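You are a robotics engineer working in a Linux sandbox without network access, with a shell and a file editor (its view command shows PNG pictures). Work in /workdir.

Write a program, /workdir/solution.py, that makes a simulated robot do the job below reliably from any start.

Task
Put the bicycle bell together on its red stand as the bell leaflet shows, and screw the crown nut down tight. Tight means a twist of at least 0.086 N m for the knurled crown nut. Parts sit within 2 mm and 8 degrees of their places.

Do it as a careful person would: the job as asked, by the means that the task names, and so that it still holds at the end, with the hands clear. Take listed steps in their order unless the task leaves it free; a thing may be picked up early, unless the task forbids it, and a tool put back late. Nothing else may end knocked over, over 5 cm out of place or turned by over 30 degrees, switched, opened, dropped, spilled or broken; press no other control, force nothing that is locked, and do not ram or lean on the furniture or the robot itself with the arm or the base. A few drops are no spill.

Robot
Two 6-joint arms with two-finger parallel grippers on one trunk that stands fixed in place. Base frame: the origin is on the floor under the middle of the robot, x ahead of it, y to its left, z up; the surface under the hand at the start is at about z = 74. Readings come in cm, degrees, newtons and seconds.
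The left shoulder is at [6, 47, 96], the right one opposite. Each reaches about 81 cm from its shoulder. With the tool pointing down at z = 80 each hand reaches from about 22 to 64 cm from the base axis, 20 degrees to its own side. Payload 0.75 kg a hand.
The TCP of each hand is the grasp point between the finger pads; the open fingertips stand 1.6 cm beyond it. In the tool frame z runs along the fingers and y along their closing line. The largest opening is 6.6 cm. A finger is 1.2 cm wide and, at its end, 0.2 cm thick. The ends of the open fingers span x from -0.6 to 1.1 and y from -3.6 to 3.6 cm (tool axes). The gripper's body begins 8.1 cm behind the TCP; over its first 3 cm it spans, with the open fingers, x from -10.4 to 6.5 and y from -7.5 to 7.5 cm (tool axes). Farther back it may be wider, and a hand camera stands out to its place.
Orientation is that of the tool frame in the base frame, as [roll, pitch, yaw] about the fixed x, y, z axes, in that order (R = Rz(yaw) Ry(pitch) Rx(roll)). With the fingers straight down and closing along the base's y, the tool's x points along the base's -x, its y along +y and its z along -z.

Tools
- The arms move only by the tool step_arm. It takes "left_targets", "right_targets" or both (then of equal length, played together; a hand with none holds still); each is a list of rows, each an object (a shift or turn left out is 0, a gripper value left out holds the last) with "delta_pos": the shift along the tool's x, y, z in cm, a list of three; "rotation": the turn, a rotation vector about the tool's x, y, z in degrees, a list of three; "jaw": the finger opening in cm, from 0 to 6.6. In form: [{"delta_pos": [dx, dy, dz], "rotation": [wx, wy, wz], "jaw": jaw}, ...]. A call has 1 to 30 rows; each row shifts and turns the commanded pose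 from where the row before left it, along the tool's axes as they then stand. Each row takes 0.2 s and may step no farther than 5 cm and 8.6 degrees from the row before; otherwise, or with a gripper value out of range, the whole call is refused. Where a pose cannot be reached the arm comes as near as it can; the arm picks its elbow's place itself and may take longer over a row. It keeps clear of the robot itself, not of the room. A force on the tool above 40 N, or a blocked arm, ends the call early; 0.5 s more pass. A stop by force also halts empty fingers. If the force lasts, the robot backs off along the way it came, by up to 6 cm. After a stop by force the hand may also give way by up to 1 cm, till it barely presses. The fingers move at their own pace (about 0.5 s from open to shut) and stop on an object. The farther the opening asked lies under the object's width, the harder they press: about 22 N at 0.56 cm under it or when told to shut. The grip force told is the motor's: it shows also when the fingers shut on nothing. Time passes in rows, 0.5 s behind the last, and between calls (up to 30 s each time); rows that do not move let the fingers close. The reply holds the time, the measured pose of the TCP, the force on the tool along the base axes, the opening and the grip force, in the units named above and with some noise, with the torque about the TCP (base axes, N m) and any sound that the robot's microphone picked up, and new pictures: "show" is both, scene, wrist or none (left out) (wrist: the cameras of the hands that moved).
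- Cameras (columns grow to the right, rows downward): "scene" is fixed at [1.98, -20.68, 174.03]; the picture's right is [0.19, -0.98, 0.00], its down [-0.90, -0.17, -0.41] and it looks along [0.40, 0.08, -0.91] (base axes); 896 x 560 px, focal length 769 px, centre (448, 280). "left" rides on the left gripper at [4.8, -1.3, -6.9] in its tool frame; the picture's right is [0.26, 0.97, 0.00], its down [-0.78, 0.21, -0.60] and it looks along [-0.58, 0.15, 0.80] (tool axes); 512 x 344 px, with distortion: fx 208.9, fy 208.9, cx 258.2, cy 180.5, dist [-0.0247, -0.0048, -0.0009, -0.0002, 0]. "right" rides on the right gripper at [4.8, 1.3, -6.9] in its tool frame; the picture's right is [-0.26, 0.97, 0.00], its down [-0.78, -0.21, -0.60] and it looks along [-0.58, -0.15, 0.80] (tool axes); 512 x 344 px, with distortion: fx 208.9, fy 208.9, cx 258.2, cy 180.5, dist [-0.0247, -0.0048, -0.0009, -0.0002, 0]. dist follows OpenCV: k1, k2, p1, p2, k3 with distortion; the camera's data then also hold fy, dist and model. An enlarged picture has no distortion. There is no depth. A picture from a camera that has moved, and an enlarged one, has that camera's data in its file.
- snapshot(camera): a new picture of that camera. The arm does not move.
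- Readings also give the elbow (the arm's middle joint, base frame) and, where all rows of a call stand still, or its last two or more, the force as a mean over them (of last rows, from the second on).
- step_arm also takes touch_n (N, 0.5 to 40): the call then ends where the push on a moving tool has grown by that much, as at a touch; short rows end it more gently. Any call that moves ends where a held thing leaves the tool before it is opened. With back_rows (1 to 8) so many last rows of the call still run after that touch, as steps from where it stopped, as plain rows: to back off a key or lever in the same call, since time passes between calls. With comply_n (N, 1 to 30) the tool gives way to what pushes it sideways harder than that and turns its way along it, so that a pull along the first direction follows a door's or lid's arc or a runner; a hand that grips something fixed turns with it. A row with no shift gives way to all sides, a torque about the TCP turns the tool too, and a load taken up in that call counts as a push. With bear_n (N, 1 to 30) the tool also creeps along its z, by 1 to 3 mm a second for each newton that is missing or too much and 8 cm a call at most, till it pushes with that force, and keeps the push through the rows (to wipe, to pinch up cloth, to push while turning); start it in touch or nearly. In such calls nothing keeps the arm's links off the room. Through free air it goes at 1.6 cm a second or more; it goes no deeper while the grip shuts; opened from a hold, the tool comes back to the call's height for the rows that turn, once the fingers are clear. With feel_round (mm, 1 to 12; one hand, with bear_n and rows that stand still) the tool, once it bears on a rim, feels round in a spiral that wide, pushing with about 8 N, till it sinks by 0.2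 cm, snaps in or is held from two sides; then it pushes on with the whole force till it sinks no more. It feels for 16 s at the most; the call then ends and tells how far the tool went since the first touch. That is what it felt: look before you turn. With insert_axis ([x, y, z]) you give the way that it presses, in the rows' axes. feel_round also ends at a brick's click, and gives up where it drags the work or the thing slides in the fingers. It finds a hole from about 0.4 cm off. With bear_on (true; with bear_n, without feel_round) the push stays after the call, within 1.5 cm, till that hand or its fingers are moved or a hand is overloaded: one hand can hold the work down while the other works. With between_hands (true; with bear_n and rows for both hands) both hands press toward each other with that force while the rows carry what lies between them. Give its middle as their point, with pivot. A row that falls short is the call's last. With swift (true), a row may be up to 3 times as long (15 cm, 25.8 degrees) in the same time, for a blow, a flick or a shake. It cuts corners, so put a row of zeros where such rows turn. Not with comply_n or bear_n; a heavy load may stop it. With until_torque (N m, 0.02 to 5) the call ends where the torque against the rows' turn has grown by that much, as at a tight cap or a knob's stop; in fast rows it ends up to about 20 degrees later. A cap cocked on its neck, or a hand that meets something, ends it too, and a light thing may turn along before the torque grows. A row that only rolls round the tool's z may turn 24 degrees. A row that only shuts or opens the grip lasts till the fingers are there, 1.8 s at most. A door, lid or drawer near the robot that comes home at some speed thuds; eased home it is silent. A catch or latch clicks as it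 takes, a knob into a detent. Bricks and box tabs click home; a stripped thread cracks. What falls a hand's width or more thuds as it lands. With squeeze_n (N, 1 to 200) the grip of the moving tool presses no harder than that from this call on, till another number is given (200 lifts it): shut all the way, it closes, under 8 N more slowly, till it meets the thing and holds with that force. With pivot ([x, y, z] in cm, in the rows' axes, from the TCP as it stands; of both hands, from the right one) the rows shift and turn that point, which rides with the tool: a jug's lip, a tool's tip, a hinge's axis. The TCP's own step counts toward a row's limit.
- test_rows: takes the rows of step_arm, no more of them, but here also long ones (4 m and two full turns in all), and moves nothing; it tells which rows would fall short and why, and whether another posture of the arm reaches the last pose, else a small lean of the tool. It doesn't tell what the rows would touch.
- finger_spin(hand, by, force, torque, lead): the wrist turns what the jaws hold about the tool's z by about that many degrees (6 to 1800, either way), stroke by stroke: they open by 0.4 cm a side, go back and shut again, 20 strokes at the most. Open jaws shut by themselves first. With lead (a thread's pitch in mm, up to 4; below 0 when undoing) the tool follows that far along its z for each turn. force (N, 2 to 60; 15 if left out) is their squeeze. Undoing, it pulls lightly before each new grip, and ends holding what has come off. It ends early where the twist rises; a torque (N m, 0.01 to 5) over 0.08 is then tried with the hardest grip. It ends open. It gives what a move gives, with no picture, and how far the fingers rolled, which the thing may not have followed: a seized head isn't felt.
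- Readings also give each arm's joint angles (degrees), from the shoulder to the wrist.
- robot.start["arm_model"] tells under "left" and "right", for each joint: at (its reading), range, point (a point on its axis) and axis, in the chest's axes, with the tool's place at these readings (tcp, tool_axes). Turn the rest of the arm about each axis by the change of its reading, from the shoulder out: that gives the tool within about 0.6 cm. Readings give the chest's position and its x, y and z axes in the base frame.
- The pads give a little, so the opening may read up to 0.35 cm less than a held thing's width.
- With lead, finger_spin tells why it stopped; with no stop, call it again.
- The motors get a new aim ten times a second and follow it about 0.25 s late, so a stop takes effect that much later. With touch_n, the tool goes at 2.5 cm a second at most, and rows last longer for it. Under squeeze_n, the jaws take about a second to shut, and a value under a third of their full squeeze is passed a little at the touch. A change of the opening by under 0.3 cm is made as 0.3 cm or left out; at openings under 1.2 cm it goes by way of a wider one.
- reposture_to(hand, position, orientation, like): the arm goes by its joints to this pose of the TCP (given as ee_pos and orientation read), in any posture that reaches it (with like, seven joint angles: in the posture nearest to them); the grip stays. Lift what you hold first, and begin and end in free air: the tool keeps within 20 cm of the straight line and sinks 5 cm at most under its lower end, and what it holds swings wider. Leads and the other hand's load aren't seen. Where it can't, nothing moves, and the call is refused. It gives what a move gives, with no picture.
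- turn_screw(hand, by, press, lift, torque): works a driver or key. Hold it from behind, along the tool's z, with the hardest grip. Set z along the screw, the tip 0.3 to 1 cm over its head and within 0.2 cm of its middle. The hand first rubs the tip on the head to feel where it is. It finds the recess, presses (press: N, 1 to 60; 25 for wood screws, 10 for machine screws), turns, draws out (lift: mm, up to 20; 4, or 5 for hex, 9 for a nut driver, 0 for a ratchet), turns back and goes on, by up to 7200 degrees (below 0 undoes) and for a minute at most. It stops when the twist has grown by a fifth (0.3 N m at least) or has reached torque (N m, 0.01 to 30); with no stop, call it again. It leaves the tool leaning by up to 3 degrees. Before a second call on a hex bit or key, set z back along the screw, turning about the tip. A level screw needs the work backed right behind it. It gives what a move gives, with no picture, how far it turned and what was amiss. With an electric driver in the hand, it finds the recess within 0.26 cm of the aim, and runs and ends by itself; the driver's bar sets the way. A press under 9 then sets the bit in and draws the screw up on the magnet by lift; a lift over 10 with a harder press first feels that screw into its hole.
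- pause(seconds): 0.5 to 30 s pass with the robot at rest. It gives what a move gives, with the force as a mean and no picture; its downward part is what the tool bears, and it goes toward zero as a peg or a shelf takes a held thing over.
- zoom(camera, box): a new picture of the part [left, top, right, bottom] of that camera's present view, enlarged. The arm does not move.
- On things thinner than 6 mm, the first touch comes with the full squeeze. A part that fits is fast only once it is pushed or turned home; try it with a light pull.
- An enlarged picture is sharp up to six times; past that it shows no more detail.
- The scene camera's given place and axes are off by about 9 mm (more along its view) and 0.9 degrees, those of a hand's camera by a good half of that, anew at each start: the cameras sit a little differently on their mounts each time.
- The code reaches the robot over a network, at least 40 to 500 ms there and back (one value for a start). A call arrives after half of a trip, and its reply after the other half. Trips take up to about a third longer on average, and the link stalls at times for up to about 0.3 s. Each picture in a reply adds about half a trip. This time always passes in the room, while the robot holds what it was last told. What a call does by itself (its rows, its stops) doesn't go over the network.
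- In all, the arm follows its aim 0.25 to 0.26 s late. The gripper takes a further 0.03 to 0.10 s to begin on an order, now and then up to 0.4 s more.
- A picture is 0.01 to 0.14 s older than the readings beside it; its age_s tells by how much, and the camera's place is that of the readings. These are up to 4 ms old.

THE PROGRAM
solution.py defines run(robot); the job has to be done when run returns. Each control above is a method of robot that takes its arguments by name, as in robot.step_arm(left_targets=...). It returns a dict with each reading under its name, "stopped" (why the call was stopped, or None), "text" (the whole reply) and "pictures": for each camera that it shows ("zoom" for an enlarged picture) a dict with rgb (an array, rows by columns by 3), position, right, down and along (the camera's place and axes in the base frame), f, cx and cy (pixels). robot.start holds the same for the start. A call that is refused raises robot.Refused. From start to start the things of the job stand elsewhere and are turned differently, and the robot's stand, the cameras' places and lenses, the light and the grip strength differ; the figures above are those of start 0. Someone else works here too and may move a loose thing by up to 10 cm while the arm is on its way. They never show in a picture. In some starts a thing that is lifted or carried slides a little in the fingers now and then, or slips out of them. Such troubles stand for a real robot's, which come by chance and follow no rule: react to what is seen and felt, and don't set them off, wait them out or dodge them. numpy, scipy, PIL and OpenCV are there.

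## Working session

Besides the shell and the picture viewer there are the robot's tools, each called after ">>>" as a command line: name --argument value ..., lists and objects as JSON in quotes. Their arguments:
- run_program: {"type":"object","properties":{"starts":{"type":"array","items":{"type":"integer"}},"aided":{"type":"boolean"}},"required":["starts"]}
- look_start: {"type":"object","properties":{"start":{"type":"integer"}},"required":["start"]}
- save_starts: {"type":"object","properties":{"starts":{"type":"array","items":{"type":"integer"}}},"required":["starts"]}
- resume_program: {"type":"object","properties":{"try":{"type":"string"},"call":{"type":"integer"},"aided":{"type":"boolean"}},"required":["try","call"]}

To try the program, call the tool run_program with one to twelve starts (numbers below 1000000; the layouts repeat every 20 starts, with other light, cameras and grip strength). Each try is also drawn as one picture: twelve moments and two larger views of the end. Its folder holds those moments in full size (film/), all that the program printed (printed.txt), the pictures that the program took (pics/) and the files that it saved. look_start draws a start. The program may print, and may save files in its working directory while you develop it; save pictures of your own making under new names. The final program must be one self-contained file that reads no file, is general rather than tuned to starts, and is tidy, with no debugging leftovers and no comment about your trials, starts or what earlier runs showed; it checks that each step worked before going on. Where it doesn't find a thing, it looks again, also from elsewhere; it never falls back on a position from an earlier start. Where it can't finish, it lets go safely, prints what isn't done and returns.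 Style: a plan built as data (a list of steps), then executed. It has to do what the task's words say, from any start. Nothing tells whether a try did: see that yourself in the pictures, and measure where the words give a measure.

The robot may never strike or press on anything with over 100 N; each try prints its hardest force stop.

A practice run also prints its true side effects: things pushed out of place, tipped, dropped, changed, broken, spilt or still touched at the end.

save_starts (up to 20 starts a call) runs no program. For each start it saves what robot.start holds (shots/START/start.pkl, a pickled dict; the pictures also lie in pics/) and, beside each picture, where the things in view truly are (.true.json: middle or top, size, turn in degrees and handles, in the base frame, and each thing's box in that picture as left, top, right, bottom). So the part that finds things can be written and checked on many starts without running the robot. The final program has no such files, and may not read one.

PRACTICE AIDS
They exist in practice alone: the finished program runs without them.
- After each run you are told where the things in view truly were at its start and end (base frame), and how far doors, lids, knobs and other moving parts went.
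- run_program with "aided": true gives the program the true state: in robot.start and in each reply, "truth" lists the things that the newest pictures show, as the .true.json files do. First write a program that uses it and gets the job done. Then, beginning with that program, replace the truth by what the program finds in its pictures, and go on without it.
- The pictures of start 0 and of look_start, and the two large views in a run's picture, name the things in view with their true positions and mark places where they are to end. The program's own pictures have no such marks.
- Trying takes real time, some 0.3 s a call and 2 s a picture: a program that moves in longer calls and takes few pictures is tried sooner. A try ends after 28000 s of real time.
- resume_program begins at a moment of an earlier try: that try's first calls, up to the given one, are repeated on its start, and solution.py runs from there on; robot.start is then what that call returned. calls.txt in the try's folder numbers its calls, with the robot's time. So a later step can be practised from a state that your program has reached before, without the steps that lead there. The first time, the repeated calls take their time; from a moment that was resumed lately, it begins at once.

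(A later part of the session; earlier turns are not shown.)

```bash
cd /workdir && cat dev/bench.py dev/cal.py dev/dbg.py
```

```text
# ---------------------------------------------------------------- looking

# The share of a thing's edges that a picture has to show for it to count as seen.
SEEN = 0.25
# Where a part may come to rest on the stand.
ON_STAND = np.array([(0, 0, PLATE), (0, 0, 7.0), *((x, y, FOOT_TOP) for x in (-3, 3) for y in (-3, 3))])


def on_table(x, y):
    """Whether a spot lies on the table, short of the things that stand behind the board."""
    return -21.7 < x < (21 if -5 < y < 16 else 16) and abs(y) < 45


def cells(xs, ys):
    """The spots of a grid that lie on the board or the open table."""
    spots = np.array([(x, y, 0.0) for y in ys for x in xs if on_table(x, y)]).reshape(-1, 3)
    return spots + np.outer(floor(spots), UP)


def come_to_rest(part, where):
    """The nearest pose in which a part can lie, and a bonus for how likely it is to lie so."""
    level = LEVELS[np.argmin(np.abs(LEVELS - where[2, 3]))]
    flat = slant(where) < 4 and abs(level - where[2, 3]) < 0.3
    if flat:
        where = spun(heading(where), (*where[:2, 3], level))
    points = apply(where, part.cloud)
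    sunk = max(np.max(ground(points) - points[:, 2]), 0)
    return raised(where, sunk), 0.15 * flat + part.likelihood(where) - max(sunk - 0.15, 0)


class Bench:
    """The arms, the parts, and what the hands' cameras tell about them.

    The drift is how far off the working arm found the stand when it last looked; it changes with the arm's posture."""

    def __init__(self, robot):
        self.room, self.parts, self.fitted = Room(), make_parts(), set()
        self.arms = {hand: Arm(robot, hand) for hand in ('left', 'right')}
        self.arm, self.drift, self.last_grip = self.arms['left'], pose(), None
        for part in self.parts.values():
            self.room.put(part, part.pose)

    def use(self, arm):
        """Only one arm is over the table at a time."""
        if arm is not self.arm:
            self.room.park(self.arm)
            self.arm = arm

    def cover(self, view, but=None, drift=pose()):
        """All that may hide a thing in a picture."""
        placed = [part.mesh.at(part.pose) for part in self.parts.values() if part is not but and part.pose is not None]
        meshes = [view.fingers, join([STAND, PEGS, *placed]).at(drift)]
        if self.arm.load:
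            meshes.append(self.arm.load.mesh.at(view.hand @ self.arm.held))
        return join(meshes)

    def overlook(self, point, distance, angle=0, unlike=np.zeros(3)):
        """Brings a camera to look at a point, at about this angle from the vertical and unlike a line of sight."""
        offsets = self.room.points()[::8] - point
        offsets = offsets[(offsets[:, 2] > 1.2) & (np.linalg.norm(offsets, axis=1) < 14)]
        outward = unit(point * (1, 1, 0)) * np.exp(-np.linalg.norm(point[:2]) / 10)
        ways = []
        for arm in self.arms.values():
            def cost(sight, q):
                blocked = np.any(np.sum(offsets ** 2, 1) - (sight @ offsets.T) ** 2 < 1.2, axis=-1)
                return (((np.degrees(np.arccos(sight[..., 2])) - angle) / (12 if angle else 32)) ** 2 + 2 * blocked
                        + sight @ (5 * unlike - 3 * outward) + 40 * np.maximum(sight @ unlike - 0.8, 0)
                        + np.maximum(50 - q[..., 2], 0) / 40 + np.abs(q[..., 3:] - arm.q[3:]).max(-1) / 300
                        + 0.8 * (arm is not self.arm))

            hand = self.room.vantage(arm, point, distance, cost)
            if hand is not None:
                ways.append((cost(unit((hand @ inverse(arm.palm))[:3, 3] - point), arm.joints_for(hand)), arm, hand))
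        if ways:
            _, arm, hand = min(ways, key=lambda way: way[0])
            self.use(arm)
            self.room.go(arm, hand, WIDEST)
        return bool(ways)

    # Finding parts

    def sees(self, spot):
        """Whether the camera has the ground around a spot in plain view."""
        view = View(self.arm.lens, self.arm.camera_at(self.arm.q))
        points = spot + 6 * np.c_[circle(8), np.zeros(8)]
        points = points[(np.abs(points[:, :2]) > (4.6, 6.6)).any(1) | (spot[2] > 1)]
        sight = view.eye - spot
        return (unit(sight)[2] > 0.8 and 20 < np.linalg.norm(sight) < 36
                and view.inside(view.project(points)[0], 25).all()
                and not view.hidden(points, fingers(self.arm.jaw).at(self.arm.pose) + STAND).any())

    def survey(self, spots):
        """A picture of the ground around each spot that a camera can get to."""
        _LOG['tag'] = 'survey'  #D
        spots, pictures = list(spots), []
        while spots:
            in_view = [self.sees(spot) for spot in spots]
            spot = spots.pop(np.argmax(in_view))
            if any(in_view) or self.overlook(spot, 27):
                pictures.append((self.arm.picture(spot, 17.5), spot))
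        return pictures

    def follow_leads(self, part, pictures):
        """Examines the places that look most like the part, till it is found."""
        leads, tried = [], []
        for view, spot in pictures:
            merits, poses = scan(view, part, spot, 4.2, 0.06, self.cover(view))
            middle = apply(poses[0], part.middle)
            sink = 0 if spot[2] > 1 else floor(middle) - spot[2]
            middle = view.on_level(view.project(middle)[0], middle[2] + sink)
            if on_table(*middle[:2]):
                leads.append((merits[0], np.r_[middle[:2], spot[2] + sink]))
        leads.sort(key=lambda lead: -lead[0])
        note('leads', part.name, *['%.2f %s' % (m, p.round(1)) for m, p in leads[:5]])  #D
        for merit, spot in leads:
            if merit > 0.3 and len(tried) < 4 and all(np.linalg.norm(spot - other) > 1 for other in tried):
                tried.append(spot)
                if self.examine(part, spot):
                    for merit, other in leads if _LOG.get('false') else []:  #D
                        if np.linalg.norm(other - spot) > 6: where = part.pose; note('FALSE?'); self.examine(part, other); self.room.put(part, where); break  #D
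                    return True
        return False

    def examine(self, part, spot, reach=1.0):
        """Looks closely at a spot from two sides, and notes the part's pose if it lies there."""
        _LOG['tag'] = 'examine %s %.2f %.2f %.2f' % (part.name, *spot)  #D
        views, sight = [], np.zeros(3)
        point = spot + UP * part.middle[2]
        for _ in range(2):
            if not self.overlook(point, 16, 27, sight):
                return False
            views.append(self.arm.picture(point, 2.1 * part.radius + 2.2 * reach))
            sight = unit(views[-1].eye - point)
        covers = [self.cover(view, part) for view in views]
        merits, options = [], []
        for order in (slice(None), slice(None, None, -1)):
            merit, guesses = recognise(views[order][0], part, spot, reach, covers[order][0])
            merits.append(merit)
            upright = [spun(heading(guess), apply(guess, part.middle)) @ pose(-part.middle)
                       for guess in guesses if slant(guess) < 25]
            for guess, tilt in [(guess, 6) for guess in guesses] + [(guess, 0.05) for guess in upright[:1]]:
                where, matches = reconcile(views[order], covers[order], part, guess, tilt)
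                where, bonus = come_to_rest(part, where)
                options.append((sum(map(rating, matches)) * (1 + bonus), min(match.score for match in matches), where))
        _, score, where = max(options, key=lambda option: option[0])
        for v, c in zip(views, covers): show(v, part.mesh.at(where), '%s %.2f' % (part.name, score), c)  #D
        note('EXAMINE', part.name, 'merits', merits, 'score', score, apply(where, part.middle), 'tilt %d yaw %d' % (slant(where), heading(where)), 'low %.2f' % part.under(where)[2], 'sights %.2f' % (sight @ unit(views[0].eye - point)), '|', *['%.1f t%d z%.2f,' % (o[0], slant(o[2]), part.under(o[2])[2]) for o in sorted(options, key=lambda o: -o[0])[:5]]); spy(self.arm, part.name)  #D
        found = score > SEEN and score + np.mean(merits) > 0.71
        if found:
            self.room.put(part, where)
        return found

    def search(self, part):
        """Looks for a part where it last was, then around there, then all over the table."""
        if self.examine(part, part.spot, 1.8):
            return
        near = cells(*(part.spot[:2, None] + (-8, 0, 8)))
        if np.linalg.norm(part.spot[:2]) < 10:
            near = np.r_[near, ON_STAND]
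        everywhere = np.r_[cells((-18, -10, -2, 6, 12, 17), range(-44, 37, 8)), ON_STAND]
        for spots in (near, everywhere):
            if self.follow_leads(part, self.survey(spots)):
                return
        raise Setback(f'the {part.name} was not found')

    # Measuring

    def match(self, part, guess, usual, unusual, drift=pose()):
        """Fits a part that lies about at the guess to a new picture."""
        middle = apply(guess, part.middle)
        view = self.arm.picture(middle, 2.1 * part.radius + 0.3 + 4 * unusual[0, 0] ** 0.5)
        match = refit(view, part.mesh, guess, usual + WOBBLE, unusual, self.cover(view, part, drift),
                      apply(guess, part.mouth), part.swings)
        show(view, part.mesh.at(match.pose), '%s %.2f' % (part.name, match.score), view.fingers)  #D
        note('look', part.name, _LOG['refit'], gap(match.pose, guess, middle))  #D
        return match

    def look_at(self, part, guess, usual, unusual):
        """Where the camera sees a part that lies about at the guess. If it doesn't, the part counts as lost."""
        match = self.match(part, guess, usual, unusual)
        if match.score < 0.7 * part.clarity:
            self.room.put(part, None)
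            raise Setback(f'the {part.name} is not where it was expected')
        return match.pose

    def look_on_stand(self, part, guess, usual, unusual):
        """Notes where a part lies on the stand, from pictures of both, and tells whether it was seen."""
        self.check_stand()
        match = self.match(part, self.drift @ guess, usual, unusual, self.drift)
        self.room.put(part, inverse(self.drift) @ match.pose if match.score > part.clarity else None)
        return part.pose is not None

    def check_load(self):
        """Measures how the part lies in the fingers, and tells how far its farthest point has moved."""
        arm, part = self.arm, self.arm.load
        view = arm.picture(apply(arm.pose @ arm.held, part.middle), 2.1 * part.radius + 1.0)
        view.camera = inverse(arm.palm)
        match = refit(view, part.mesh, arm.held, sigmas(0.06, 0.03, 0.06, 2, 3, 2), sigmas(0.2, 0.05, 0.25, 6, 10, 4),
                      fingers(arm.jaw), np.zeros(3), part.swings)
        show(view, part.mesh.at(match.pose), 'held %.2f' % match.score, fingers(arm.jaw))  #D
        note('held', part.name, _LOG['refit'], gap(match.pose, arm.held, np.zeros(3)), 'jaw', arm.jaw)  #D
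        if match.score < SEEN:
            raise Setback(f'the {part.name} has shifted in the fingers')
        moved = np.linalg.norm(apply(match.pose, part.cloud) - apply(arm.held, part.cloud), axis=1).max()
        arm.held = match.pose
        return moved

    def check_stand(self):
        """Measures the drift. A stand that has slid takes the world along."""
        arm = self.arm
        hidden = self.parts['dome'] in (arm.load, *self.fitted)
        for span in (12, 20) if hidden else (7.5, 16):
            view = arm.picture(BELL - 0.8 * UP, span)
            cover, usual = self.cover(view), arm.doubt(arm.q, BELL) + 2 * WOBBLE
            match = refit(view, STAND, pose(), usual, sigmas(0.4, 0.4, 0, 0, 0, 2), cover, BELL)
            show(view, STAND.at(match.pose), 'stand %.2f' % match.score, cover)  #D
            note('drift', _LOG['refit'], gap(match.pose, pose(), BELL))  #D
            if match.score > 0.3:
                break
        else:
            raise Setback('the stand is not where it was')
        self.drift, slide = match.pose, spun(heading(match.pose), apply(match.pose, BELL) * (1, 1, 0))
        if np.linalg.norm(slide[:2, 3]) > 0.25 or abs(heading(slide)) > 1.5:
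            note('STAND SLID')  #D
            self.drift = inverse(slide) @ match.pose
            for each in self.arms.values():
                each.world = inverse(slide) @ each.world
            for part in self.parts.values():
                if part.pose is not None and part not in self.fitted:
                    self.room.put(part, inverse(slide) @ part.pose)


# ---------------------------------------------------------------- calibration

# Views of the stand: its distance from the camera, and the wrist's three angles.
STAND_VIEWS = ((25, 0, 70, 0), (22, 0, 50, -50), (21, 25, 75, -110), (20, 0, 75, -160), (20, -25, 60, -60),
               (19, 0, 35, 20), (19, 25, 65, 70), (18, -15, 70, 150), (30, 0, 100, 90))


def red_patches(view):
    """The places where the stand may be, by the red patches of a picture, the likeliest first."""
    red, green, blue = cv2.GaussianBlur(view.rgb, (0, 0), 1.5).astype(float).transpose(2, 0, 1)
    redness = np.minimum(red - 3 * green + 2 * blue, red - green) / (red + green + blue + 30)
    found = []
    for level in (0.02, 0.04, 0.07, 0.11, 0.16):
        mask = cv2.morphologyEx((redness > level).astype(np.uint8), cv2.MORPH_CLOSE, np.ones((11, 11), np.uint8))
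        for contour in cv2.findContours(mask, cv2.RETR_EXTERNAL, cv2.CHAIN_APPROX_SIMPLE)[0]:
            middle, size, _ = cv2.minAreaRect(view.on_level(contour[:, 0], 1.7)[:, :2].astype(np.float32))
            found.append((np.linalg.norm(np.sort(size) - (9.5, 13.5)), np.array([*middle, 0])))
    places = []
    for misfit, place in sorted(found, key=lambda item: item[0]):
        if misfit < 7 and np.linalg.norm(place) < 25 and all(np.linalg.norm(place - other) > 1.5 for other in places):
            places.append(place)
    return places[:3]


def find_stand(arm):
    """Looks down at the table till the stand is recognised, and ties the arm to it."""
    for waist, shoulder, elbow, pitch in ((-57, 25, 55, 108), (-45, 20, 62, 115), (-35, 15, 70, 105), (-45, 5, 80, 85)):
        arm.follow([np.array([waist * arm.side, shoulder, elbow, 0, pitch, 0])], jaw=WIDEST)
        arm.halt()
        wide = arm.picture(apply(arm.camera_at(arm.q), (0, 0, 30)), 60)
        for place in red_patches(wide):
            view = arm.picture(place + 4 * UP, 24)
            match = best_fit(view, STAND, pose(place), sigmas(0.6, 0.6, 1, 3, 3, 3), 0.5, 8, cover=view.fingers,
                             pivot=place + 4 * UP)
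            note('stand?', place, match.score)  #D
            if match.score > 0.38:
                arm.learn(view, match, BELL)
                return
    raise Setback('the red stand was not found')


def see_stand(arm, cover=None, span=13, tries=6):
    view = arm.picture(BELL - 2.5 * UP, span)
    cover = view.fingers if cover is None else view.fingers + cover
    return view, best_fit(view, STAND, pose(), arm.doubt(arm.q, BELL), 0.45, tries, cover=cover, pivot=BELL)


def calibrate(arm, room):
    find_stand(arm)
    for distance, roll, pitch, spin in STAND_VIEWS:
        wish = np.array([roll * arm.side, pitch, spin * arm.side])
        goal = room.vantage(arm, BELL - 2 * UP, distance,
                            lambda _, q: np.linalg.norm((q[:, 3:] - wish) * (1, 1, 0.5), axis=1), margin=3)
        if goal is not None:
            room.go(arm, goal)
            view, match = see_stand(arm)
            show(view, STAND.at(match.pose), 'stand %.2f' % match.score)  #D
            if match.score > 0.38:
                arm.learn(view, match, BELL)
    if len(arm.sightings) < 6:
        raise Setback('the stand was not seen well enough')


def find_fingertips(arm, room):
    """Measures where the fingers are from the camera, with the bare board behind them."""
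    for y in (17, 10, 22):
        spot = np.array([-3.0, y * arm.side, 0])
        room.go(arm, room.vantage(arm, spot, 17, lambda sight, q: np.abs(q[:, 5]) / 200 - sight[:, 2]))
        seen = []
        for jaw in (2.0, WIDEST):
            arm.grip(jaw)
            view = arm.picture(apply(arm.pose, (-0.6, 0, -0.8)), 6.5 if jaw > 3 else 4)
            seen.append((view, arm.jaw))
        step, covariance = np.zeros(6), sigmas(0.6, 0.45, 0.6, 0.6, 0.6, 0.6)
        scores = []
        for view, jaw in seen[::-1] + seen:
            view.camera = inverse(arm.palm)
            belief = Belief(nudge(step, np.zeros(3)), covariance)
            match = best_fit(view, fingers(jaw, 2), belief.pose, covariance + 1e-5 * np.eye(6), 0.8, 16)
            scores.append(match.score)
            belief.take(match, 1e-5 * np.eye(6))
            step, covariance = gap(belief.pose, pose(), np.zeros(3)), belief.covariance
            show(view, fingers(jaw, 2).at(belief.pose), 'fingers %.2f' % match.score)  #D
        note('fingers', step, scores)  #D
        if min(scores[2:]) > 0.65:
            arm.palm = arm.palm @ belief.pose
            return
    raise Setback('the fingertips were not seen well enough')
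import pickle, time  #D
np.set_printoptions(precision=3, suppress=True, linewidth=220)  #D
_LOG = {'false': False, 'n': 0, 't': 0.0, 'cpu': time.process_time()}  #D
def note(*a):  #D
    with open('log.txt', 'a') as f: print('[%d %d]' % (_LOG['t'], time.process_time() - _LOG['cpu']), *['%.3f' % x if isinstance(x, float) else np.round(x, 3) if isinstance(x, (list, np.ndarray)) and len(x) and not isinstance(x[0], (str, tuple)) else x for x in a], file=f)  #D
def record(arm, view):  #D
    _LOG['n'] += 1; view.n = _LOG['n']  #D
    with open('views.pkl', 'ab') as f: pickle.dump(dict(n=view.n, png=cv2.imencode('.png', view.rgb)[1], f=view.f, cx=view.centre[0] + .5, cy=view.centre[1] + .5, camera=view.camera, q=view.q, hand=view.hand, jaw=arm.jaw, arm=arm.hand, t=arm.time, tag=_LOG.get('tag', '')), f)  #D
def trace(arm):  #D
    _LOG['t'] = arm.time  #D
    with open('trace.pkl', 'ab') as f: pickle.dump((arm.hand, arm.time, np.array(arm.aim), arm.q, arm.jaw, arm.reply[arm.hand + '_contact_force'], arm.reply[arm.hand + '_grip_force'], _LOG.get('tag', ''), arm.reply[arm.hand + '_moment']), f)  #D
def show(view, meshes, text='', cover=None):  #D
    im = cv2.resize(view.rgb[:, :, ::-1], None, fx=1.5, fy=1.5, interpolation=cv2.INTER_CUBIC)  #D
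    for mesh, col in zip(meshes if isinstance(meshes, list) else [meshes], ((0, 255, 0), (0, 0, 255), (255, 255, 0), (255, 0, 255))):  #D
        for p in (view.project(view.outline(mesh, cover, 5.)[0])[0] + .5) * 1.5 - .5: cv2.circle(im, tuple(np.round(p * 4).astype(int)), 3, col, -1, cv2.LINE_AA, 2)  #D
    cv2.putText(im, '%d t%d %s' % (view.n, _LOG['t'], text), (4, 40), 0, .7, (0, 255, 255), 2, cv2.LINE_AA)  #D
    _LOG['s'] = _LOG.get('s', 0) + 1; cv2.imwrite('s%03d.jpg' % _LOG['s'], im)  #D
def spy(arm, *names):  #D
    if 'truth' not in arm.robot.start: return  #D
    T = arm.robot.snapshot(camera=arm.hand)['truth']  #D
    for t in T + arm.robot.start['truth']:  #D
        if t['name'] == 'bell stand': _LOG.setdefault('S', np.array(t['centre']) * (1, 1, 0) + (0, 0, 74.9))  #D
    for t in T:  #D
        if any(n.split()[-1] == t['name'].split()[-1] for n in names): note('      truth', t['name'], np.array(t['centre']) - _LOG.get('S', 0), 'yaw', t['yaw'], 'tilt', t['tilt'])  #D
def save(job, number):  #D
    note('## step', number, 'calls', _LOG.get('calls'))  #D
    pickle.dump(({h: {k: v for k, v in a.__dict__.items() if k not in ('robot', 'load', 'chain', 'reply')} | {'chain_': a.chain.__dict__} for h, a in job.arms.items()}, job.arm.hand, {n: (p.pose, p.spot) for n, p in job.parts.items()}, [p.name for p in job.fitted], _LOG.get('S')), open('state%02d.pkl' % number, 'wb'))  #D
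```

```bash
cd /workdir && cat dev/arm.py
```

```text
# ---------------------------------------------------------------- the gripper

# The hand's frame has the tool's axes and lies midway between the fingertips.
TIPS = pose((0.36, 0, 1.6))
WIDEST = 6.6
# A finger's sections: distance behind the tip, then its back, front, inner and outer face.
FINGER = np.array([(0.0, -0.5, 0.5, -0.01, 0.16), (3.0, -1.63, 1.05, 0.31, 1.55), (4.5, -2.2, 1.33, 0.47, 2.24),
                   (5.6, -2.6, 2.45, 0.4, 2.5), *((behind, -3.0, 2.7, 0.2, 2.6) for behind in (7.0, 8.2, 9.7))])
# The body and the camera: back, front, half width, and distance behind the tips.
BODY = ((-10.8, 6.2, 7.5, 9.7), (3.0, 6.4, 2.8, 7.6))


def finger_sections(jaw, side):
    return np.array([[(x, side * (jaw / 2 + y), -behind) for x, y in
                      ((back, inner), (front, inner), (front, outer), (back, outer))[::side]]
                     for behind, back, front, inner, outer in FINGER[::-1]])


def fingers(jaw, sections=len(FINGER)):
    stacks = [finger_sections(jaw, side)[-sections:] for side in (1, -1)]
    return join([loft([*stack, np.tile(stack[-1].mean(0), (4, 1))], 0) for stack in stacks])


def gripper_corners(jaw):
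    body = [(x, y, -behind) for back, front, half, behind in BODY for x in (back, front) for y in (-half, half)]
    return np.r_[finger_sections(jaw, 1)[-2:].reshape(-1, 3), finger_sections(jaw, -1)[-2:].reshape(-1, 3), body]


def gripper_distance(points, narrow, wide):
    """How far points of the hand's frame lie from the gripper while its jaws move between two openings."""
    x, y, z = points[..., 0], np.abs(points[..., 1]), points[..., 2]
    back, front, inner, outer = (np.interp(-z, FINGER[:, 0], column) for column in FINGER.T[1:])
    distance = np.maximum.reduce([z, 0.93 * (back - x), x - front,
                                  narrow / 2 + inner - y, 0.9 * (y - wide / 2 - outer)])
    for back, front, half, behind in BODY:
        distance = np.minimum(distance, np.maximum.reduce([z + behind, back - x, x - front, y - half]) - 0.3)
    return distance


# ---------------------------------------------------------------- the arms

# The middle of the area that both hands reach, at the height of a board on the table, in the base frame.
WORKPLACE = np.array([44.0, 0.0, 74.9])


class Setback(Exception):
    """A step did not go as planned."""


def joint_rates(forward, q, pivot):
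    """The step about the pivot that one degree of each joint makes."""
    here = forward(q)
    return np.transpose([gap(moved, here, pivot) / 0.01 for moved in forward(q + 0.01 * np.eye(6))])


class Chain:
    """An arm as its motors read it. Tool poses are given from the shoulder, along the chest's axes."""

    LOW, HIGH = np.array([-150, -60, 27, -100, 14, -165]), np.array([150, 66, 160, 100, 120, 165])
    SOFTNESS, FRICTION = np.array([0, 1.4, 0.7, 4.0, 2.1, 10]), np.array([0.18, 0.28, 0.28, 0.11, 0.3, 0.15])
    # A joint that doesn't slide still creeps towards its aim, with these time constants in seconds.
    CREEP = np.array([18, 46, 14, 40, 45, 100])
    # Points along the upper front edge of the robot's own pedestal.
    PEDESTAL = np.array([(11.5, y, -12.4) for y in range(-12, 13)])

    def __init__(self, start, hand):
        model = start['arm_model'][hand]
        shoulder, elbow, wrist = np.array(model['point'])[[1, 3, 5]]
        links = np.diff([shoulder, elbow, wrist, model['tcp']], axis=0)
        self.upper, self.fore, self.last = np.linalg.norm(links, axis=1)
        self.bend = np.degrees(np.arccos(unit(elbow - shoulder)[2])) - model['at'][1]
        self.root = pose(np.round(start['chest position'], 1) + shoulder)

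    def forward(self, q):
        waist, shoulder, elbow, roll, pitch, spin = np.moveaxis(q, -1, 0)
        return (about(2, waist) @ about(1, shoulder + self.bend) @ pose(UP * self.upper) @ about(1, elbow - self.bend)
                @ pose(UP * self.fore) @ about(2, roll) @ about(1, pitch) @ about(2, spin) @ pose(UP * self.last))

    def backward(self, tool):
        x, y, z = np.moveaxis(tool[..., :3, 3] - self.last * tool[..., :3, 2], -1, 0)
        span, waist, lean = np.sqrt(x * x + y * y + z * z), np.arctan2(y, x), np.arctan2(np.hypot(x, y), z)
        rise, fall = (np.arccos(np.clip((a * a + span * span - b * b) / (2 * a * span), -1, 1))
                      for a, b in ((self.upper, self.fore), (self.fore, self.upper)))
        w = np.swapaxes(about(2, np.degrees(waist)) @ about(1, np.degrees(lean + fall)), -1, -2) @ tool
        angles = [waist, lean - rise, rise + fall, np.arctan2(w[..., 1, 2], w[..., 0, 2]),
                  np.arccos(np.clip(w[..., 2, 2], -1, 1)), np.arctan2(w[..., 2, 1], -w[..., 2, 0])]
        return np.degrees(np.stack(angles, axis=-1)) + [0, -self.bend, self.bend, 0, 0, 0]

    def leeway(self, q):
        """How far the gripper stays from the pedestal."""
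        hand = self.forward(q) @ TIPS
        edge = (self.PEDESTAL - hand[..., None, :3, 3] * (1, 0, 1)) @ hand[..., :3, :3]
        return gripper_distance(edge, 0, WIDEST).min(-1)

    def allows(self, q, margin=0.5):
        return np.all((q > self.LOW) & (q < self.HIGH), axis=-1) & (self.leeway(q) > margin)

    def holding(self, q):
        """The aim that just bears the arm's weight, and how far it may stray before friction lets a joint slide."""
        def height(q):
            elbow = self.upper * np.cos(np.radians(q[..., 1] + self.bend))
            return 0.384 * elbow + apply(self.forward(q), (-0.5, 0, -13.5))[..., 2]

        lift = (height(q[..., None, :] + 0.01 * np.eye(6)) - height(q)[..., None]) / 0.01 * self.SOFTNESS
        return q + lift, self.FRICTION + 0.7 * np.abs(lift)


class Arm:
    """One arm, seen in the world frame: the stand's, with its origin on the board under the bell.

    The joints' offsets and the places of shoulder and camera are learnt from pictures of the stand."""

    DOUBT = np.array([2, 0.5, 0.5, 4, 2.5, 2.5, 0.5, 0.5, 0.6, 0.7, 0.7, 0.7, 10, 10, 1, 0.3, 0.3, 1])

    def __init__(self, robot, hand):
        self.robot, self.hand, self.side = robot, hand, 1 if hand == 'left' else -1
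        self.chain, self.signs = Chain(robot.start, hand), np.array([-self.side, 1, 1, -self.side, 1, -self.side])
        self.read(robot.start)
        self.aim = self.q.copy()
        self.lens = robot.start['pictures'][hand]
        self.given_mount = inverse(self.chain.root @ self.chain.forward(self.q)) @ camera_pose(self.lens)
        self.palm = inverse(self.given_mount) @ TIPS
        self.given_root, self.sightings = pose(-WORKPLACE) @ self.chain.root, []
        self.errors, self.covariance = np.zeros(18), np.diag(self.DOUBT ** 2)
        self.world, self.load, self.held, self.width = pose(), None, None, None

    def read(self, reply):
        """Merges the readings of the joints and of the tool's pose, both of which are rounded."""
        axes = Rotation.from_euler('xyz', reply[f'{self.hand}_orientation'], degrees=True).as_matrix()
        tool = inverse(self.chain.root) @ pose(reply[f'{self.hand}_ee_pos'], axes)
        q = np.delete(reply[f'{self.hand}_joint angles'], 2) * self.signs
        weight = np.array([4, 4, 4, 0.8, 0.8, 0.8])
        rates = joint_rates(self.chain.forward, q, tool[:3, 3]) * weight[:, None]
        misfit = gap(tool, self.chain.forward(q), tool[:3, 3]) * weight
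        self.q = q + np.linalg.solve(rates.T @ rates + np.eye(6), rates.T @ misfit)
        self.jaw, self.squeeze, self.reply = reply[f'{self.hand}_width'], reply[f'{self.hand}_grip_force'], reply
        self.time = reply['t']  #D

    # Calibration

    def links(self, errors):
        """The shoulder in the world and the camera on the tool."""
        return (self.world @ nudge(errors[12:], self.given_root[:3, 3]) @ self.given_root,
                nudge(errors[6:12], self.given_mount[:3, 3]) @ self.given_mount)

    def camera_at(self, q, errors=None):
        errors = self.errors if errors is None else errors
        root, mount = self.links(errors)
        return root @ self.chain.forward(q + errors[:6]) @ mount

    def hand_at(self, q):
        return self.camera_at(q) @ self.palm

    def joints_for(self, hand):
        root, mount = self.links(self.errors)
        return self.chain.backward(inverse(root) @ hand @ inverse(mount @ self.palm)) - self.errors[:6]

    def joints_on_from_here(self, hands):
        q = self.joints_for(hands)
        if np.abs(q - self.q).max() > 180:
            raise Setback('the wrist cannot turn so far')
        return q

    def wrench(self, point, spin):
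        """The hand with the last joint's axis through a point, leaning from the vertical no more than it must."""
        x, y, _ = point - self.shoulder
        hands = (spun(np.degrees(np.arctan2(y, x)), point) @ about(1, 180 - np.arange(25)) @ about(2, spin)
                 @ pose(-UP * TIPS[2, 3]) @ self.links(self.errors)[1] @ self.palm)
        return hands[np.argmax(self.joints_for(hands)[:, 2] > 40)]

    def strain(self, hands):
        """How ill the arm's posture suits fine work at these poses; infinite where it can't reach."""
        q = self.joints_for(hands)
        _, _, elbow, roll, pitch, spin = np.moveaxis(q, -1, 0)
        excess = np.maximum([(62 - elbow) / 14, (45 - elbow) / 4, np.abs(roll) / 60, (36 - pitch) / 14,
                             (pitch - 105) / 10, (np.abs(spin) - 152) / 10], 0)
        return np.where(self.chain.allows(q), np.sum(excess ** 2, axis=0), np.inf)

    def obliquity(self, hands):
        """The angle from the vertical at which the camera sees the fingertips."""
        return np.degrees(np.arccos(hands[..., 2, :3] @ unit(inverse(self.palm)[:3, 3])))

    @property
    def shoulder(self):
        return self.links(self.errors)[0][:3, 3]

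    @property
    def pose(self):
        return self.hand_at(self.q)

    @property
    def twist(self):
        """The torque that works against a clockwise turn of the tool."""
        return -self.chain.forward(self.q)[:3, 2] @ self.reply[f'{self.hand}_moment']

    def doubt(self, q, pivot):
        """The covariance of a thing's pose, as this camera would see it."""
        here = self.camera_at(q)
        rates = np.transpose([gap(self.camera_at(q, self.errors + 0.01 * e), here, pivot) / 0.01 for e in np.eye(18)])
        return rates @ self.covariance @ rates.T + WOBBLE

    def learn(self, view, match, pivot):
        """Takes in where a picture shows the stand."""
        weight = np.linalg.cholesky(inverse(inverse(match.information + 1e-3 * np.eye(6)) + WOBBLE)).T
        self.sightings.append((view.q, inverse(match.pose) @ view.camera, weight))
        joints = np.array([q for q, _, _ in self.sightings])

        def misfit(errors):
            pairs = zip(self.sightings, self.camera_at(joints, errors))
            return np.concatenate([errors / self.DOUBT]
                                  + [weight @ gap(seen, camera, pivot) for (_, seen, weight), camera in pairs])

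        result = least_squares(misfit, self.errors, loss='soft_l1', f_scale=3, max_nfev=12)
        self.errors, self.covariance = result.x, inverse(result.jac.T @ result.jac + np.diag(0.01 / self.DOUBT ** 2))
        note('learn', self.hand, match.score, gap(self.sightings[-1][1], view.camera, pivot), gap(self.sightings[-1][1], self.camera_at(view.q), pivot))  #D

    # Pictures

    def picture(self, point, span):
        """An enlarged picture that shows about this many cm around the point, from top to bottom."""
        camera, lens = self.camera_at(self.q), self.lens
        local, size = apply(inverse(camera), point), np.array(lens['rgb'].shape[1::-1]) / 2
        half = size * np.clip(lens['f'] * span / local[2] / (2 * size[1]), 1 / 6, 1)
        middle = np.clip([lens['cx'], lens['cy']] + lens['f'] * local[:2] / local[2], half, 2 * size - half)
        reply = self.robot.zoom(camera=self.hand, box=np.r_[middle - half, middle + half].tolist())
        view = View(reply['pictures']['zoom'], camera)
        view.q, view.hand = self.q, self.pose
        view.fingers = fingers(self.jaw).at(view.hand)
        record(self, view)  #D
        return view

    # Motion

    def rows(self, aims):
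        poses = self.chain.forward(np.array([self.aim, *aims]))
        return [{'delta_pos': step[:3, 3].round(4).tolist(), 'rotation': turn_vector(step[:3, :3]).round(4).tolist()}
                for step in inverse(poses[:-1]) @ poses[1:]]

    def send(self, aims, jaw=None, **options):
        rows = self.rows(aims)
        if jaw is not None:
            rows[0]['jaw'] = float(np.clip(jaw, 0, WIDEST))
        for first in range(0, len(rows), 30):
            self.read(self.robot.step_arm(**{f'{self.hand}_targets': rows[first:first + 30]}, **options))
            self.aim = aims[:first + 30][-1]
            trace(self)  #D
            if self.reply['stopped']:
                reason, self.aim = self.reply['stopped'], self.q
                self.halt()
                raise Setback(reason)

    def take_aim(self, aim):
        """Sets the commanded pose outright, whereas rows only move it on from wherever it is."""
        tool = self.chain.root @ self.chain.forward(aim)
        angles = Rotation.from_matrix(tool[:3, :3]).as_euler('xyz', degrees=True)
        try:
            reply = self.robot.reposture_to(hand=self.hand, position=tool[:3, 3].tolist(), orientation=angles.tolist(),
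                                            like=np.insert(aim * self.signs, 2, 0).tolist())
        except self.robot.Refused:
            note('   refused')  #D
            aims = np.linspace(self.aim, aim, min(int(np.abs(aim - self.aim).max() / 2) + 4, 31))[1:]
            reply = self.robot.step_arm(**{f'{self.hand}_targets': self.rows(aims)})
        self.read(reply)
        self.aim = self.q if reply['stopped'] else aim
        trace(self)  #D

    def halt(self):
        """Aims so that the joints creep no further."""
        self.take_aim(self.chain.holding(self.q)[0])
        self.wait(0.5)

    def follow(self, path, speed=1.0, **options):
        """Moves through the joint angles of a path, starting and ending gently and aiming ahead of the friction."""
        corners = np.array([self.q, *path])
        path = np.concatenate([np.linspace(a, b, int(np.abs(b - a).max() / 2) + 2)
                               for a, b in zip(corners, corners[1:])])
        tools = self.chain.forward(path)
        steps = inverse(tools[:-1]) @ tools[1:]
        strides = np.maximum.reduce([np.linalg.norm(steps[:, :3, 3], axis=1) / 3.0,
                                     np.linalg.norm(turn_vector(steps[:, :3, :3]), axis=1) / 6.0,
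                                     np.abs(np.diff(path, axis=0)).max(1) / 7.5])
        length = np.r_[0, np.cumsum(1e-9 + strides)]
        count = int(length[-1] / speed + 4.5)
        pace = np.minimum(np.minimum(np.arange(count) + 0.5, np.arange(count)[::-1] * 0.8 + 0.3), 3)
        marks = length[-1] * np.r_[0, 0, np.cumsum(pace)] / pace.sum()
        path = np.transpose([np.interp(marks, length, column) for column in path.T])
        aims, play = self.chain.holding(path)
        lead = self.aim - aims[0]
        for k, travel in enumerate(path[np.minimum(np.arange(len(path)) + 2, len(path) - 1)] - path):
            lead = np.clip(lead + np.clip(10 * travel, -0.7, 0.7), -0.88 * play[k], 0.88 * play[k])
            aims[k] += lead
        self.send(aims, **options)

    def shift(self, goal, speed=0.2, **options):
        """A short straight move."""
        self.follow(self.joints_on_from_here(between(self.pose, goal, 4)), speed, **options)

    def grip(self, jaw, **options):
        self.send([self.aim] * 3, jaw, **options)

    def spin(self, angle, pace, **options):
        """Turns the last joint alone, by so many degrees a row, and tells whether nothing stopped it."""
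        try:
            self.send(np.linspace(self.aim, self.aim + angle * np.eye(6)[5], int(abs(angle) / pace) + 2)[1:], **options)
        except Setback:
            return False
        return True

    def error(self, target, point):
        return gap(target, self.pose, apply(self.pose, point))

    def slide(self, target):
        """A short quick move, good to about a millimetre."""
        goal = self.joints_on_from_here(target)
        aim, play = self.chain.holding(goal)
        self.take_aim(aim + np.clip(8 * (goal - self.q), -0.92 * play, 0.92 * play))
        self.wait(0.5)

    def creep(self, error, point):
        """Aims within the friction of the big joints, so that a point of the hand slowly makes up an error."""
        rates = joint_rates(self.hand_at, self.q, apply(self.pose, point))
        aim, play = self.chain.holding(self.q)
        scatter = np.linalg.norm(inverse(rates) * np.repeat([0.02, 0.11], 3), axis=1)
        push = np.maximum(0.9 * play - 1.1 * scatter, 0.02)[:3]
        weight = np.array([100, 100, 35])
        system = np.r_[weight[:, None] * rates[:3, :3] * push * 4 / self.chain.CREEP[:3], 0.25 * np.eye(3)]
        aim[:3] += push * lsq_linear(system, np.r_[weight * np.clip(error[:3], -0.12, 0.12), 0, 0, 0], (-1, 1)).x
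        self.take_aim(aim)

    def wait(self, seconds):
        self.read(self.robot.pause(seconds=seconds))
        trace(self)  #D

    def settle(self, target, across, along, point=(0, 0, 0), slides=4, rounds=50):
        """Brings a point of the hand to within these distances of its target, sideways and in height; returns the miss.

        Each new aim jolts the wrist a little, so an aim is kept for as long as it helps."""
        self.wait(0.5)
        last = -np.inf
        t0, aims = self.time, 0  #D
        for _ in range(rounds):
            error = self.error(target, point)
            side, height, angle = np.linalg.norm(error[:2]), abs(error[2]), np.linalg.norm(error[3:])
            miss = (side / 0.03) ** 2 + height / 0.05
            if slides and (side > max(across, 0.16) or height > max(along, 0.25) or angle > 1.0):
                self.slide(target)
                slides, last = slides - 1, -np.inf
            elif side < across and height < along and last < np.inf:
                break
            elif miss < last - 0.15:
                self.wait(1.5)
                last = miss
            else:
                self.creep(error, point)
                last = np.inf
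                aims += 1  #D
        note('   settled', _, 'slides left', slides, 'aims', aims, 's', int(self.time - t0), error)  #D
        return np.linalg.norm(self.error(target, point)[:3])
```

```bash
cd /workdir && cat tools.py t0.py; ls runs/041_start809 | head; grep -n "EXAMINE spring\|SETBACK\|DROPPED\|## step" runs/041_start809/log.txt | cut -c1-230 | head -70
```

```text
import pickle,sys,time,glob,os
exec(open('/workdir/dev/geo.py').read()); exec(open('/workdir/dev/vis.py').read())
np.set_printoptions(precision=3, suppress=True, linewidth=200)
from mont import mont
def loadviews(run):
    V={}
    for d in pickle.load(open(run+'/log.pkl','rb')):
        d['rgb']=cv2.imread(run+'/'+d['name']+'.png')[:,:,::-1].copy()
        U,_,W=np.linalg.svd(np.stack([d['right'],d['down'],d['along']],1))
        v=View(d,pose(d['position'],U@W)); v.d=d; v.read=v.camera.copy(); V[d['name']]=v
    return V
def overlay(v,mesh,cover=None,k=2,crop=None,text='',gain=1.):
    im=cv2.resize(np.clip(v.rgb[:,:,::-1]*float(gain),0,255).astype(np.uint8),None,fx=k,fy=k,interpolation=cv2.INTER_CUBIC)
    P=v.outline(mesh,cover,4./k*1.5)[0]; uv=(v.project(P)[0]+.5)*k-.5
    for p in uv: cv2.circle(im,tuple(np.round(p*4).astype(int)),3,(0,255,0),-1,cv2.LINE_AA,2)
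    if crop is not None:
        c=(uv.min(0)+uv.max(0))/2 if len(uv) else np.array(im.shape[1::-1])/2
        im=cv2.getRectSubPix(im,crop,(float(c[0]),float(c[1])))
    cv2.putText(im,text,(4,16),0,.55,(0,255,255),1,cv2.LINE_AA)
    return im
def bundle(groups,build,par,free,widths=(3,2,1.5,1,1),prior=.1,cover=None):
    """groups: [views, pose, spread]; refines shape parameters and one pose for each group"""
    par=dict(par)
    for width in widths:
        M=build(par); Ms=[build({**par,k:par[k]+1e-4}) for k in free]
        n=len(free); H=np.eye(n)/prior**2; g=np.zeros(n); blocks=[]
        for G in groups:
            views,T,spread=G[:3]; A=[];B=[];W=[];Y=[]
            for v in views:
                P,N,w,e,sh=v.outline(M.at(T),cover(v) if cover else None,3.)
                if not len(P): continue
                off,cl=v.steps(P,N,int(3*width)+2); near=cl*np.exp(-.5*(off/width)**2); tot=near.sum(1)
                R=v.rates(P,N,T[:3,3]); pt=lambda m:m.edges[e,0]*(1-sh[:,None])+m.edges[e,1]*sh[:,None]
                A.append(np.stack([np.sum(((pt(m)-pt(M))/1e-4)@T[:3,:3].T*R[:,:3],1) for m in Ms],1)); B.append(R*spread)
                W.append(w*tot/(tot+.25)); Y.append((near*off).sum(1)/(tot+1e-9))
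            A,B,W,Y=map(np.concatenate,(A,B,W,Y)); C=np.linalg.inv((B.T*W)@B+np.eye(6)); AB=(A.T*W)@B
            H+=(A.T*W)@A-AB@C@AB.T; g+=A.T@(W*Y)-AB@C@(B.T@(W*Y)); blocks.append((C,AB,B.T@(W*Y)))
        d=np.linalg.solve(H,g)
        for k,x in zip(free,d): par[k]+=x
        for G,(C,AB,b) in zip(groups,blocks): G[1]=nudge(G[2]*(C@(b-AB.T@d)),G[1][:3,3])@G[1]
    sd=np.sqrt(np.diag(np.linalg.inv(H)))
    print(', '.join('%s=%.3f(%d)'%(k,par[k],s*1000) for k,s in zip(free,sd)))
    return par
def general(par,free,items,widths,verbose=True):
    """items: (view, build(par)->mesh in the view's world, cover(par) or None); free: {name: sigma}"""
    par=dict(par); p0=dict(par); keys=list(free); sg=np.array([free[k] for k in keys])
    for width in widths:
        H=np.diag(1/sg**2); g=np.array([p0[k]-par[k] for k in keys])/sg**2; sc=[]
        for v,build,cover,*dep in items:
            M=build(par); P,N,w,e,sh=v.outline(M,cover(par) if cover else None,3.)
            if not len(P): continue
            off,cl=v.steps(P,N,int(2.5*width)+2); near=cl*np.exp(-.5*(off/width)**2); tot=near.sum(1)
            R=v.rates(P,N,np.zeros(3))[:,:3]; pt=lambda m:m.edges[e,0]*(1-sh[:,None])+m.edges[e,1]*sh[:,None]
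            A=np.stack([np.sum((pt(build({**par,k:par[k]+1e-4}))-pt(M))/1e-4*R,1) if (not dep or dep[0](k)) else np.zeros(len(P)) for k in keys],1)
            W=w*tot/(tot+.25)/max(1,width/2)**2; Y=(near*off).sum(1)/(tot+1e-9)
            H+=(A.T*W)@A; g+=A.T@(W*Y); sc.append((w*near.max(1)).sum()/w.sum())
        for k,x in zip(keys,np.linalg.solve(H,g)): par[k]+=x
    sd=np.sqrt(np.diag(np.linalg.inv(H)))
    if verbose: print(np.round(sc,2)); print(', '.join('%s=%.3f(%d)'%(k,par[k],s*1000) for k,s in zip(keys,sd) if not k.startswith('_')))
    return par
def six(par,n): return np.array([par[n+str(i)] for i in range(6)])
def addsix(par,free,n,sg,val=np.zeros(6)):
    for i in range(6): par[n+str(i)]=val[i]; free[n+str(i)]=sg[i//3]
def stream(path):
    out=[]
    with open(path,'rb') as f:
        while True:
            try: out.append(pickle.load(f))
            except EOFError: return out
def views(run):
    V={}
    for d in stream(run+'/views.pkl'):
        d['rgb']=cv2.imdecode(d['png'],1); v=View(d,d['camera']); v.d=d; v.n=d['n']; v.tag=d['tag']; v.q=d['q']; v.hand=d['hand']; v.jaw=d['jaw']; v.t=d.get('t',0); V[v.n]=v
    return V
import os,sys; sys.path.insert(0,'/workdir')
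from m import *
os.makedirs('/tmp/w',exist_ok=True)
for f in ('dbg','arm','kit','find','room','cal','bench','job'): exec(open('/workdir/dev/%s.py'%f).read())
def note(*a): print(*['%.3f'%x if isinstance(x,float) else x for x in a])
def show(*a): pass
P=make_parts()
def inhand(v):
    w=View(v.d,inverse(v.hand)@v.camera); w.n=v.n; w.jaw=v.jaw; return w
LOG=_LOG
import tools; tools._LOG=_LOG
calls.txt
film
film.png
log.txt
pics
printed.txt
s001.jpg
s002.jpg
s003.jpg
s004.jpg
1:[0 0] ## step 0 calls None
2:[15 0] ## step 1 calls None
15:[89 2] ## step 2 calls None
28:[173 5] ## step 3 calls None
41:[383 53] EXAMINE spring merits [0.498 0.426] score 0.323 [-14.838  -2.686  -0.534] tilt 111 yaw 100 low -0.86 sights 0.41 | 5.7 t111 z-0.86, 5.3 t68 z-0.84, 4.7 t151 z-0.86, 4.1 t60 z-0.90, 3.9 t104 z-0.90,
43:[383 53] ## step 4 calls None
70:[519 60] ## step 5 calls None
76:[532 64] SETBACK fit the spring the spring has moved
80:[540 64] SETBACK fit the spring there is no way to move the spring
82:[564 68] EXAMINE spring merits [0.454 0.427] score 0.266 [-14.813  -2.522  -0.515] tilt 113 yaw 100 low -0.84 sights 0.46 | 4.8 t113 z-0.84, 3.6 t114 z-0.90, 2.8 t98 z-0.90, 2.3 t113 z-0.74, 1.8 t115 z-0.90,
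85:[608 73] EXAMINE spring merits [0.436 0.435] score 0.250 [-14.821  -2.499  -0.48 ] tilt 99 yaw 100 low -0.83 sights 0.55 | 5.0 t99 z-0.83, 5.0 t99 z-0.83, 4.9 t99 z-0.83, 3.7 t96 z-0.90, 3.5 t86 z-0.71,
87:[624 78] EXAMINE spring merits [0.278 0.282] score 0.077 [-10.78  -13.857   0.699] tilt 103 yaw 77 low 0.17 sights 0.50 | 4.6 t103 z0.17, 4.2 t76 z0.71, 4.2 t71 z0.00, 3.9 t103 z0.00, 3.7 t71 z0.06,
89:[641 82] EXAMINE spring merits [0.265 0.303] score 0.178 [ -5.88  -12.146   0.934] tilt 82 yaw 92 low 0.52 sights 0.52 | 5.1 t82 z0.52, 4.5 t99 z0.00, 4.5 t78 z0.11, 4.1 t96 z0.44, 3.9 t77 z0.01,
91:[659 86] EXAMINE spring merits [0.283 0.261] score 0.342 [-13.938   2.965   0.795] tilt 86 yaw 81 low 0.29 sights 0.55 | 7.2 t86 z0.29, 7.0 t93 z0.05, 6.2 t85 z-0.11, 6.0 t89 z-0.00, 5.8 t86 z-0.24,
94:[858 111] EXAMINE spring merits [0.455 0.475] score 0.127 [-0.082 -1.969  7.125] tilt 28 yaw 0 low 6.64 sights 0.68 | 3.8 t28 z6.64, 3.0 t141 z6.51, 2.9 t0 z6.36, 2.7 t153 z6.68, 2.6 t43 z6.88,
96:[876 115] EXAMINE spring merits [0.467 0.435] score 0.186 [-14.61   -2.429  -0.489] tilt 120 yaw 80 low -0.90 sights 0.55 | 3.4 t120 z-0.90, 3.1 t105 z-0.87, 2.5 t106 z-0.90, 2.4 t143 z-0.78, 2.2 t37 z-0.83,
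98:[892 119] EXAMINE spring merits [0.348 0.296] score 0.067 [1.057 3.791 7.689] tilt 65 yaw 104 low 7.05 sights 0.69 | 4.5 t65 z7.05, 4.1 t115 z6.17, 1.7 t79 z6.25, 1.6 t114 z6.64, 1.0 t66 z7.49,
100:[913 123] EXAMINE spring merits [0.379 0.409] score 0.156 [ -7.676 -19.634   0.406] tilt 65 yaw 0 low 0.00 sights 0.52 | 6.1 t65 z0.00, 5.9 t61 z0.38, 5.0 t65 z0.82, 4.8 t118 z0.45, 3.9 t114 z0.00,
102:[913 123] SETBACK fit the spring the spring was not found
104:[941 127] EXAMINE spring merits [0.432 0.405] score 0.254 [-14.604  -2.523  -0.491] tilt 120 yaw 81 low -0.90 sights 0.48 | 4.6 t120 z-0.90, 3.6 t58 z-0.89, 3.2 t35 z-0.79, 3.1 t58 z-0.90, 2.7 t108 z-0.90,
107:[973 132] EXAMINE spring merits [0.432 0.43 ] score 0.127 [-14.606  -2.349  -0.527] tilt 118 yaw 83 low -0.90 sights 0.56 | 3.1 t118 z-0.90, 2.6 t100 z-0.90, 2.5 t74 z-0.90, 2.3 t121 z-0.78, 1.9 t59 z-0.72,
109:[991 136] EXAMINE spring merits [0.209 0.317] score 0.056 [-10.583 -13.31    0.942] tilt 63 yaw 76 low 0.32 sights 0.49 | 3.9 t63 z0.32, 3.9 t74 z0.00, 3.9 t116 z0.16, 3.4 t116 z0.08, 3.4 t116 z0.08,
111:[1006 140] EXAMINE spring merits [0.318 0.31 ] score 0.111 [ -7.454 -10.959   0.521] tilt 108 yaw 11 low 0.00 sights 0.61 | 4.6 t108 z0.00, 4.5 t86 z0.51, 4.3 t72 z0.00, 4.3 t72 z0.00, 4.0 t93 z0.00,
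113:[1025 144] EXAMINE spring merits [0.255 0.24 ] score 0.051 [-13.791   3.552   1.094] tilt 66 yaw 116 low 0.28 sights 0.59 | 3.9 t66 z0.28, 3.5 t66 z0.08, 3.5 t113 z0.10, 2.5 t115 z-0.33, 2.2 t65 z-0.13,
116:[1244 165] EXAMINE spring merits [0.277 0.349] score 0.168 [ -7.518 -19.971   0.906] tilt 65 yaw 0 low 0.48 sights 0.48 | 5.8 t65 z0.48, 4.4 t114 z0.34, 3.0 t116 z0.02, 2.9 t116 z0.12, 2.4 t64 z0.00,
118:[1261 169] EXAMINE spring merits [0.461 0.438] score 0.247 [-14.796  -2.532  -0.518] tilt 98 yaw 100 low -0.87 sights 0.55 | 3.8 t98 z-0.87, 2.8 t120 z-0.90, 2.6 t106 z-0.85, 2.3 t59 z-0.78, 2.1 t156 z-0.90,
120:[1277 174] EXAMINE spring merits [0.353 0.293] score 0.072 [1.698 1.265 8.525] tilt 113 yaw 36 low 7.45 sights 0.59 | 1.6 t113 z7.45, 1.6 t39 z7.38, 0.8 t60 z6.36, 0.8 t65 z7.18, 0.7 t31 z6.94,
122:[1298 177] EXAMINE spring merits [0.353 0.325] score 0.124 [ -7.489 -20.21    0.556] tilt 57 yaw -7 low 0.01 sights 0.48 | 5.4 t57 z0.01, 4.8 t61 z0.24, 4.7 t62 z0.08, 4.6 t118 z0.11, 4.1 t122 z0.10,
124:[1298 177] SETBACK fit the spring the spring was not found
126:[1322 182] EXAMINE spring merits [0.431 0.417] score 0.077 [-14.076  -3.392   0.396] tilt 58 yaw 1 low -0.89 sights 0.54 | 3.6 t58 z-0.89, 3.2 t20 z-0.76, 2.9 t103 z-0.89, 2.8 t112 z-0.86, 2.8 t0 z-0.90,
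129:[1355 187] EXAMINE spring merits [0.421 0.441] score 0.223 [-14.783  -2.522  -0.495] tilt 99 yaw 100 low -0.85 sights 0.55 | 3.4 t99 z-0.85, 2.7 t74 z-0.90, 2.1 t59 z-0.75, 2.0 t105 z-0.90, 1.7 t138 z-0.83,
131:[1373 190] EXAMINE spring merits [0.221 0.319] score 0.125 [-11.012 -13.592   0.39 ] tilt 74 yaw 89 low 0.00 sights 0.48 | 4.7 t74 z0.00, 4.1 t115 z0.51, 3.8 t105 z0.03, 3.8 t115 z0.21, 1.3 t111 z0.00,
133:[1390 195] EXAMINE spring merits [0.313 0.256] score 0.414 [ -6.324 -12.34    0.528] tilt 93 yaw 87 low 0.14 sights 0.54 | 7.9 t93 z0.14, 7.9 t89 z0.00, 7.3 t90 z0.00, 6.8 t90 z0.08, 5.5 t89 z0.00,
135:[1409 199] EXAMINE spring merits [0.265 0.288] score 0.077 [-13.725   5.354   0.507] tilt 109 yaw 57 low -0.29 sights 0.60 | 2.6 t109 z-0.29, 1.8 t70 z-0.90, 1.3 t70 z-0.90, 0.2 t68 z-0.03, -0.0 t111 z-0.02,
138:[1645 219] EXAMINE spring merits [0.444 0.412] score 0.481 [-14.283  -2.903   0.546] tilt 95 yaw 135 low -0.50 sights 0.55 | 7.7 t95 z-0.50, 4.9 t99 z-0.84, 4.7 t98 z-0.83, 4.0 t98 z-0.87, 1.8 t82 z-0.90,
152:[1720 222] SETBACK fit the spring the fingers missed the spring
154:[1739 226] EXAMINE spring merits [0.444 0.431] score 0.108 [-14.183  -3.398  -0.336] tilt 120 yaw 92 low -0.68 sights 0.51 | 4.3 t120 z-0.68, 4.1 t60 z-0.64, 3.9 t58 z-0.81, 2.8 t24 z-0.77, 2.3 t76 z-0.67,
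157:[1775 231] EXAMINE spring merits [0.466 0.449] score 0.255 [-14.808  -2.514  -0.486] tilt 112 yaw 99 low -0.81 sights 0.45 | 5.4 t112 z-0.81, 5.1 t111 z-0.77, 4.5 t99 z-0.86, 4.0 t112 z-0.67, 3.4 t66 z-0.73,
163:[1787 234] SETBACK fit the spring the spring has moved
167:[1795 234] SETBACK fit the spring there is no way to move the spring
169:[1819 238] EXAMINE spring merits [0.451 0.436] score 0.281 [-14.817  -2.521  -0.508] tilt 114 yaw 100 low -0.83 sights 0.45 | 5.0 t114 z-0.83, 3.9 t99 z-0.86, 3.2 t114 z-0.82, 3.0 t113 z-0.86, 1.8 t115 z-0.90,
175:[1841 242] SETBACK fit the spring the spring has moved
188:[1919 249] EXAMINE spring merits [0.451 0.447] score 0.429 [-10.908   1.86    0.34 ] tilt 103 yaw 34 low 0.00 sights 0.48 | 8.3 t103 z0.00, 6.1 t77 z0.18, 4.6 t103 z0.00, 3.7 t105 z0.01, 3.2 t76 z0.39,
201:[1983 256] EXAMINE spring merits [0.456 0.528] score 0.321 [-10.895   6.178   0.348] tilt 102 yaw 120 low 0.00 sights 0.55 | 5.2 t102 z0.00, 5.1 t103 z0.00, 5.1 t103 z0.00, 4.6 t107 z0.00, 3.7 t79 z0.23,
214:[2053 262] EXAMINE spring merits [0.501 0.525] score 0.357 [-11.074   5.94    0.328] tilt 122 yaw 111 low 0.03 sights 0.52 | 6.4 t122 z0.03, 6.4 t122 z0.00, 5.4 t142 z0.00, 5.2 t148 z0.00, 4.9 t142 z0.00,
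220:[2067 264] SETBACK fit the spring the spring has moved
233:[2143 270] EXAMINE spring merits [0.491 0.512] score 0.516 [-10.954   2.401   0.279] tilt 0 yaw 156 low 0.00 sights 0.54 | 11.8 t0 z0.00, 11.7 t0 z0.00, 11.7 t0 z0.00, 11.2 t0 z0.00, 10.4 t5 z0.00,
260:[2255 279] ## step 6 calls None
265:[2262 280] ## step 7 calls None
293:[2386 288] ## step 8 calls None
328:[2539 297] ## step 9 calls None
333:[2547 298] ## step 10 calls None
381:[2758 311] ## step 11 calls None
409:[2855 318] ## step 12 calls None
427:[2923 324] ## step 13 calls None
455:[3028 331] ## step 14 calls None
460:[3045 333] ## step 15 calls None
465:[3057 335] ## step 16 calls None
492:[3177 344] ## step 17 calls None
519:[3281 354] ## step 18 calls None
688:[3679 377] ## step 19 calls None
```

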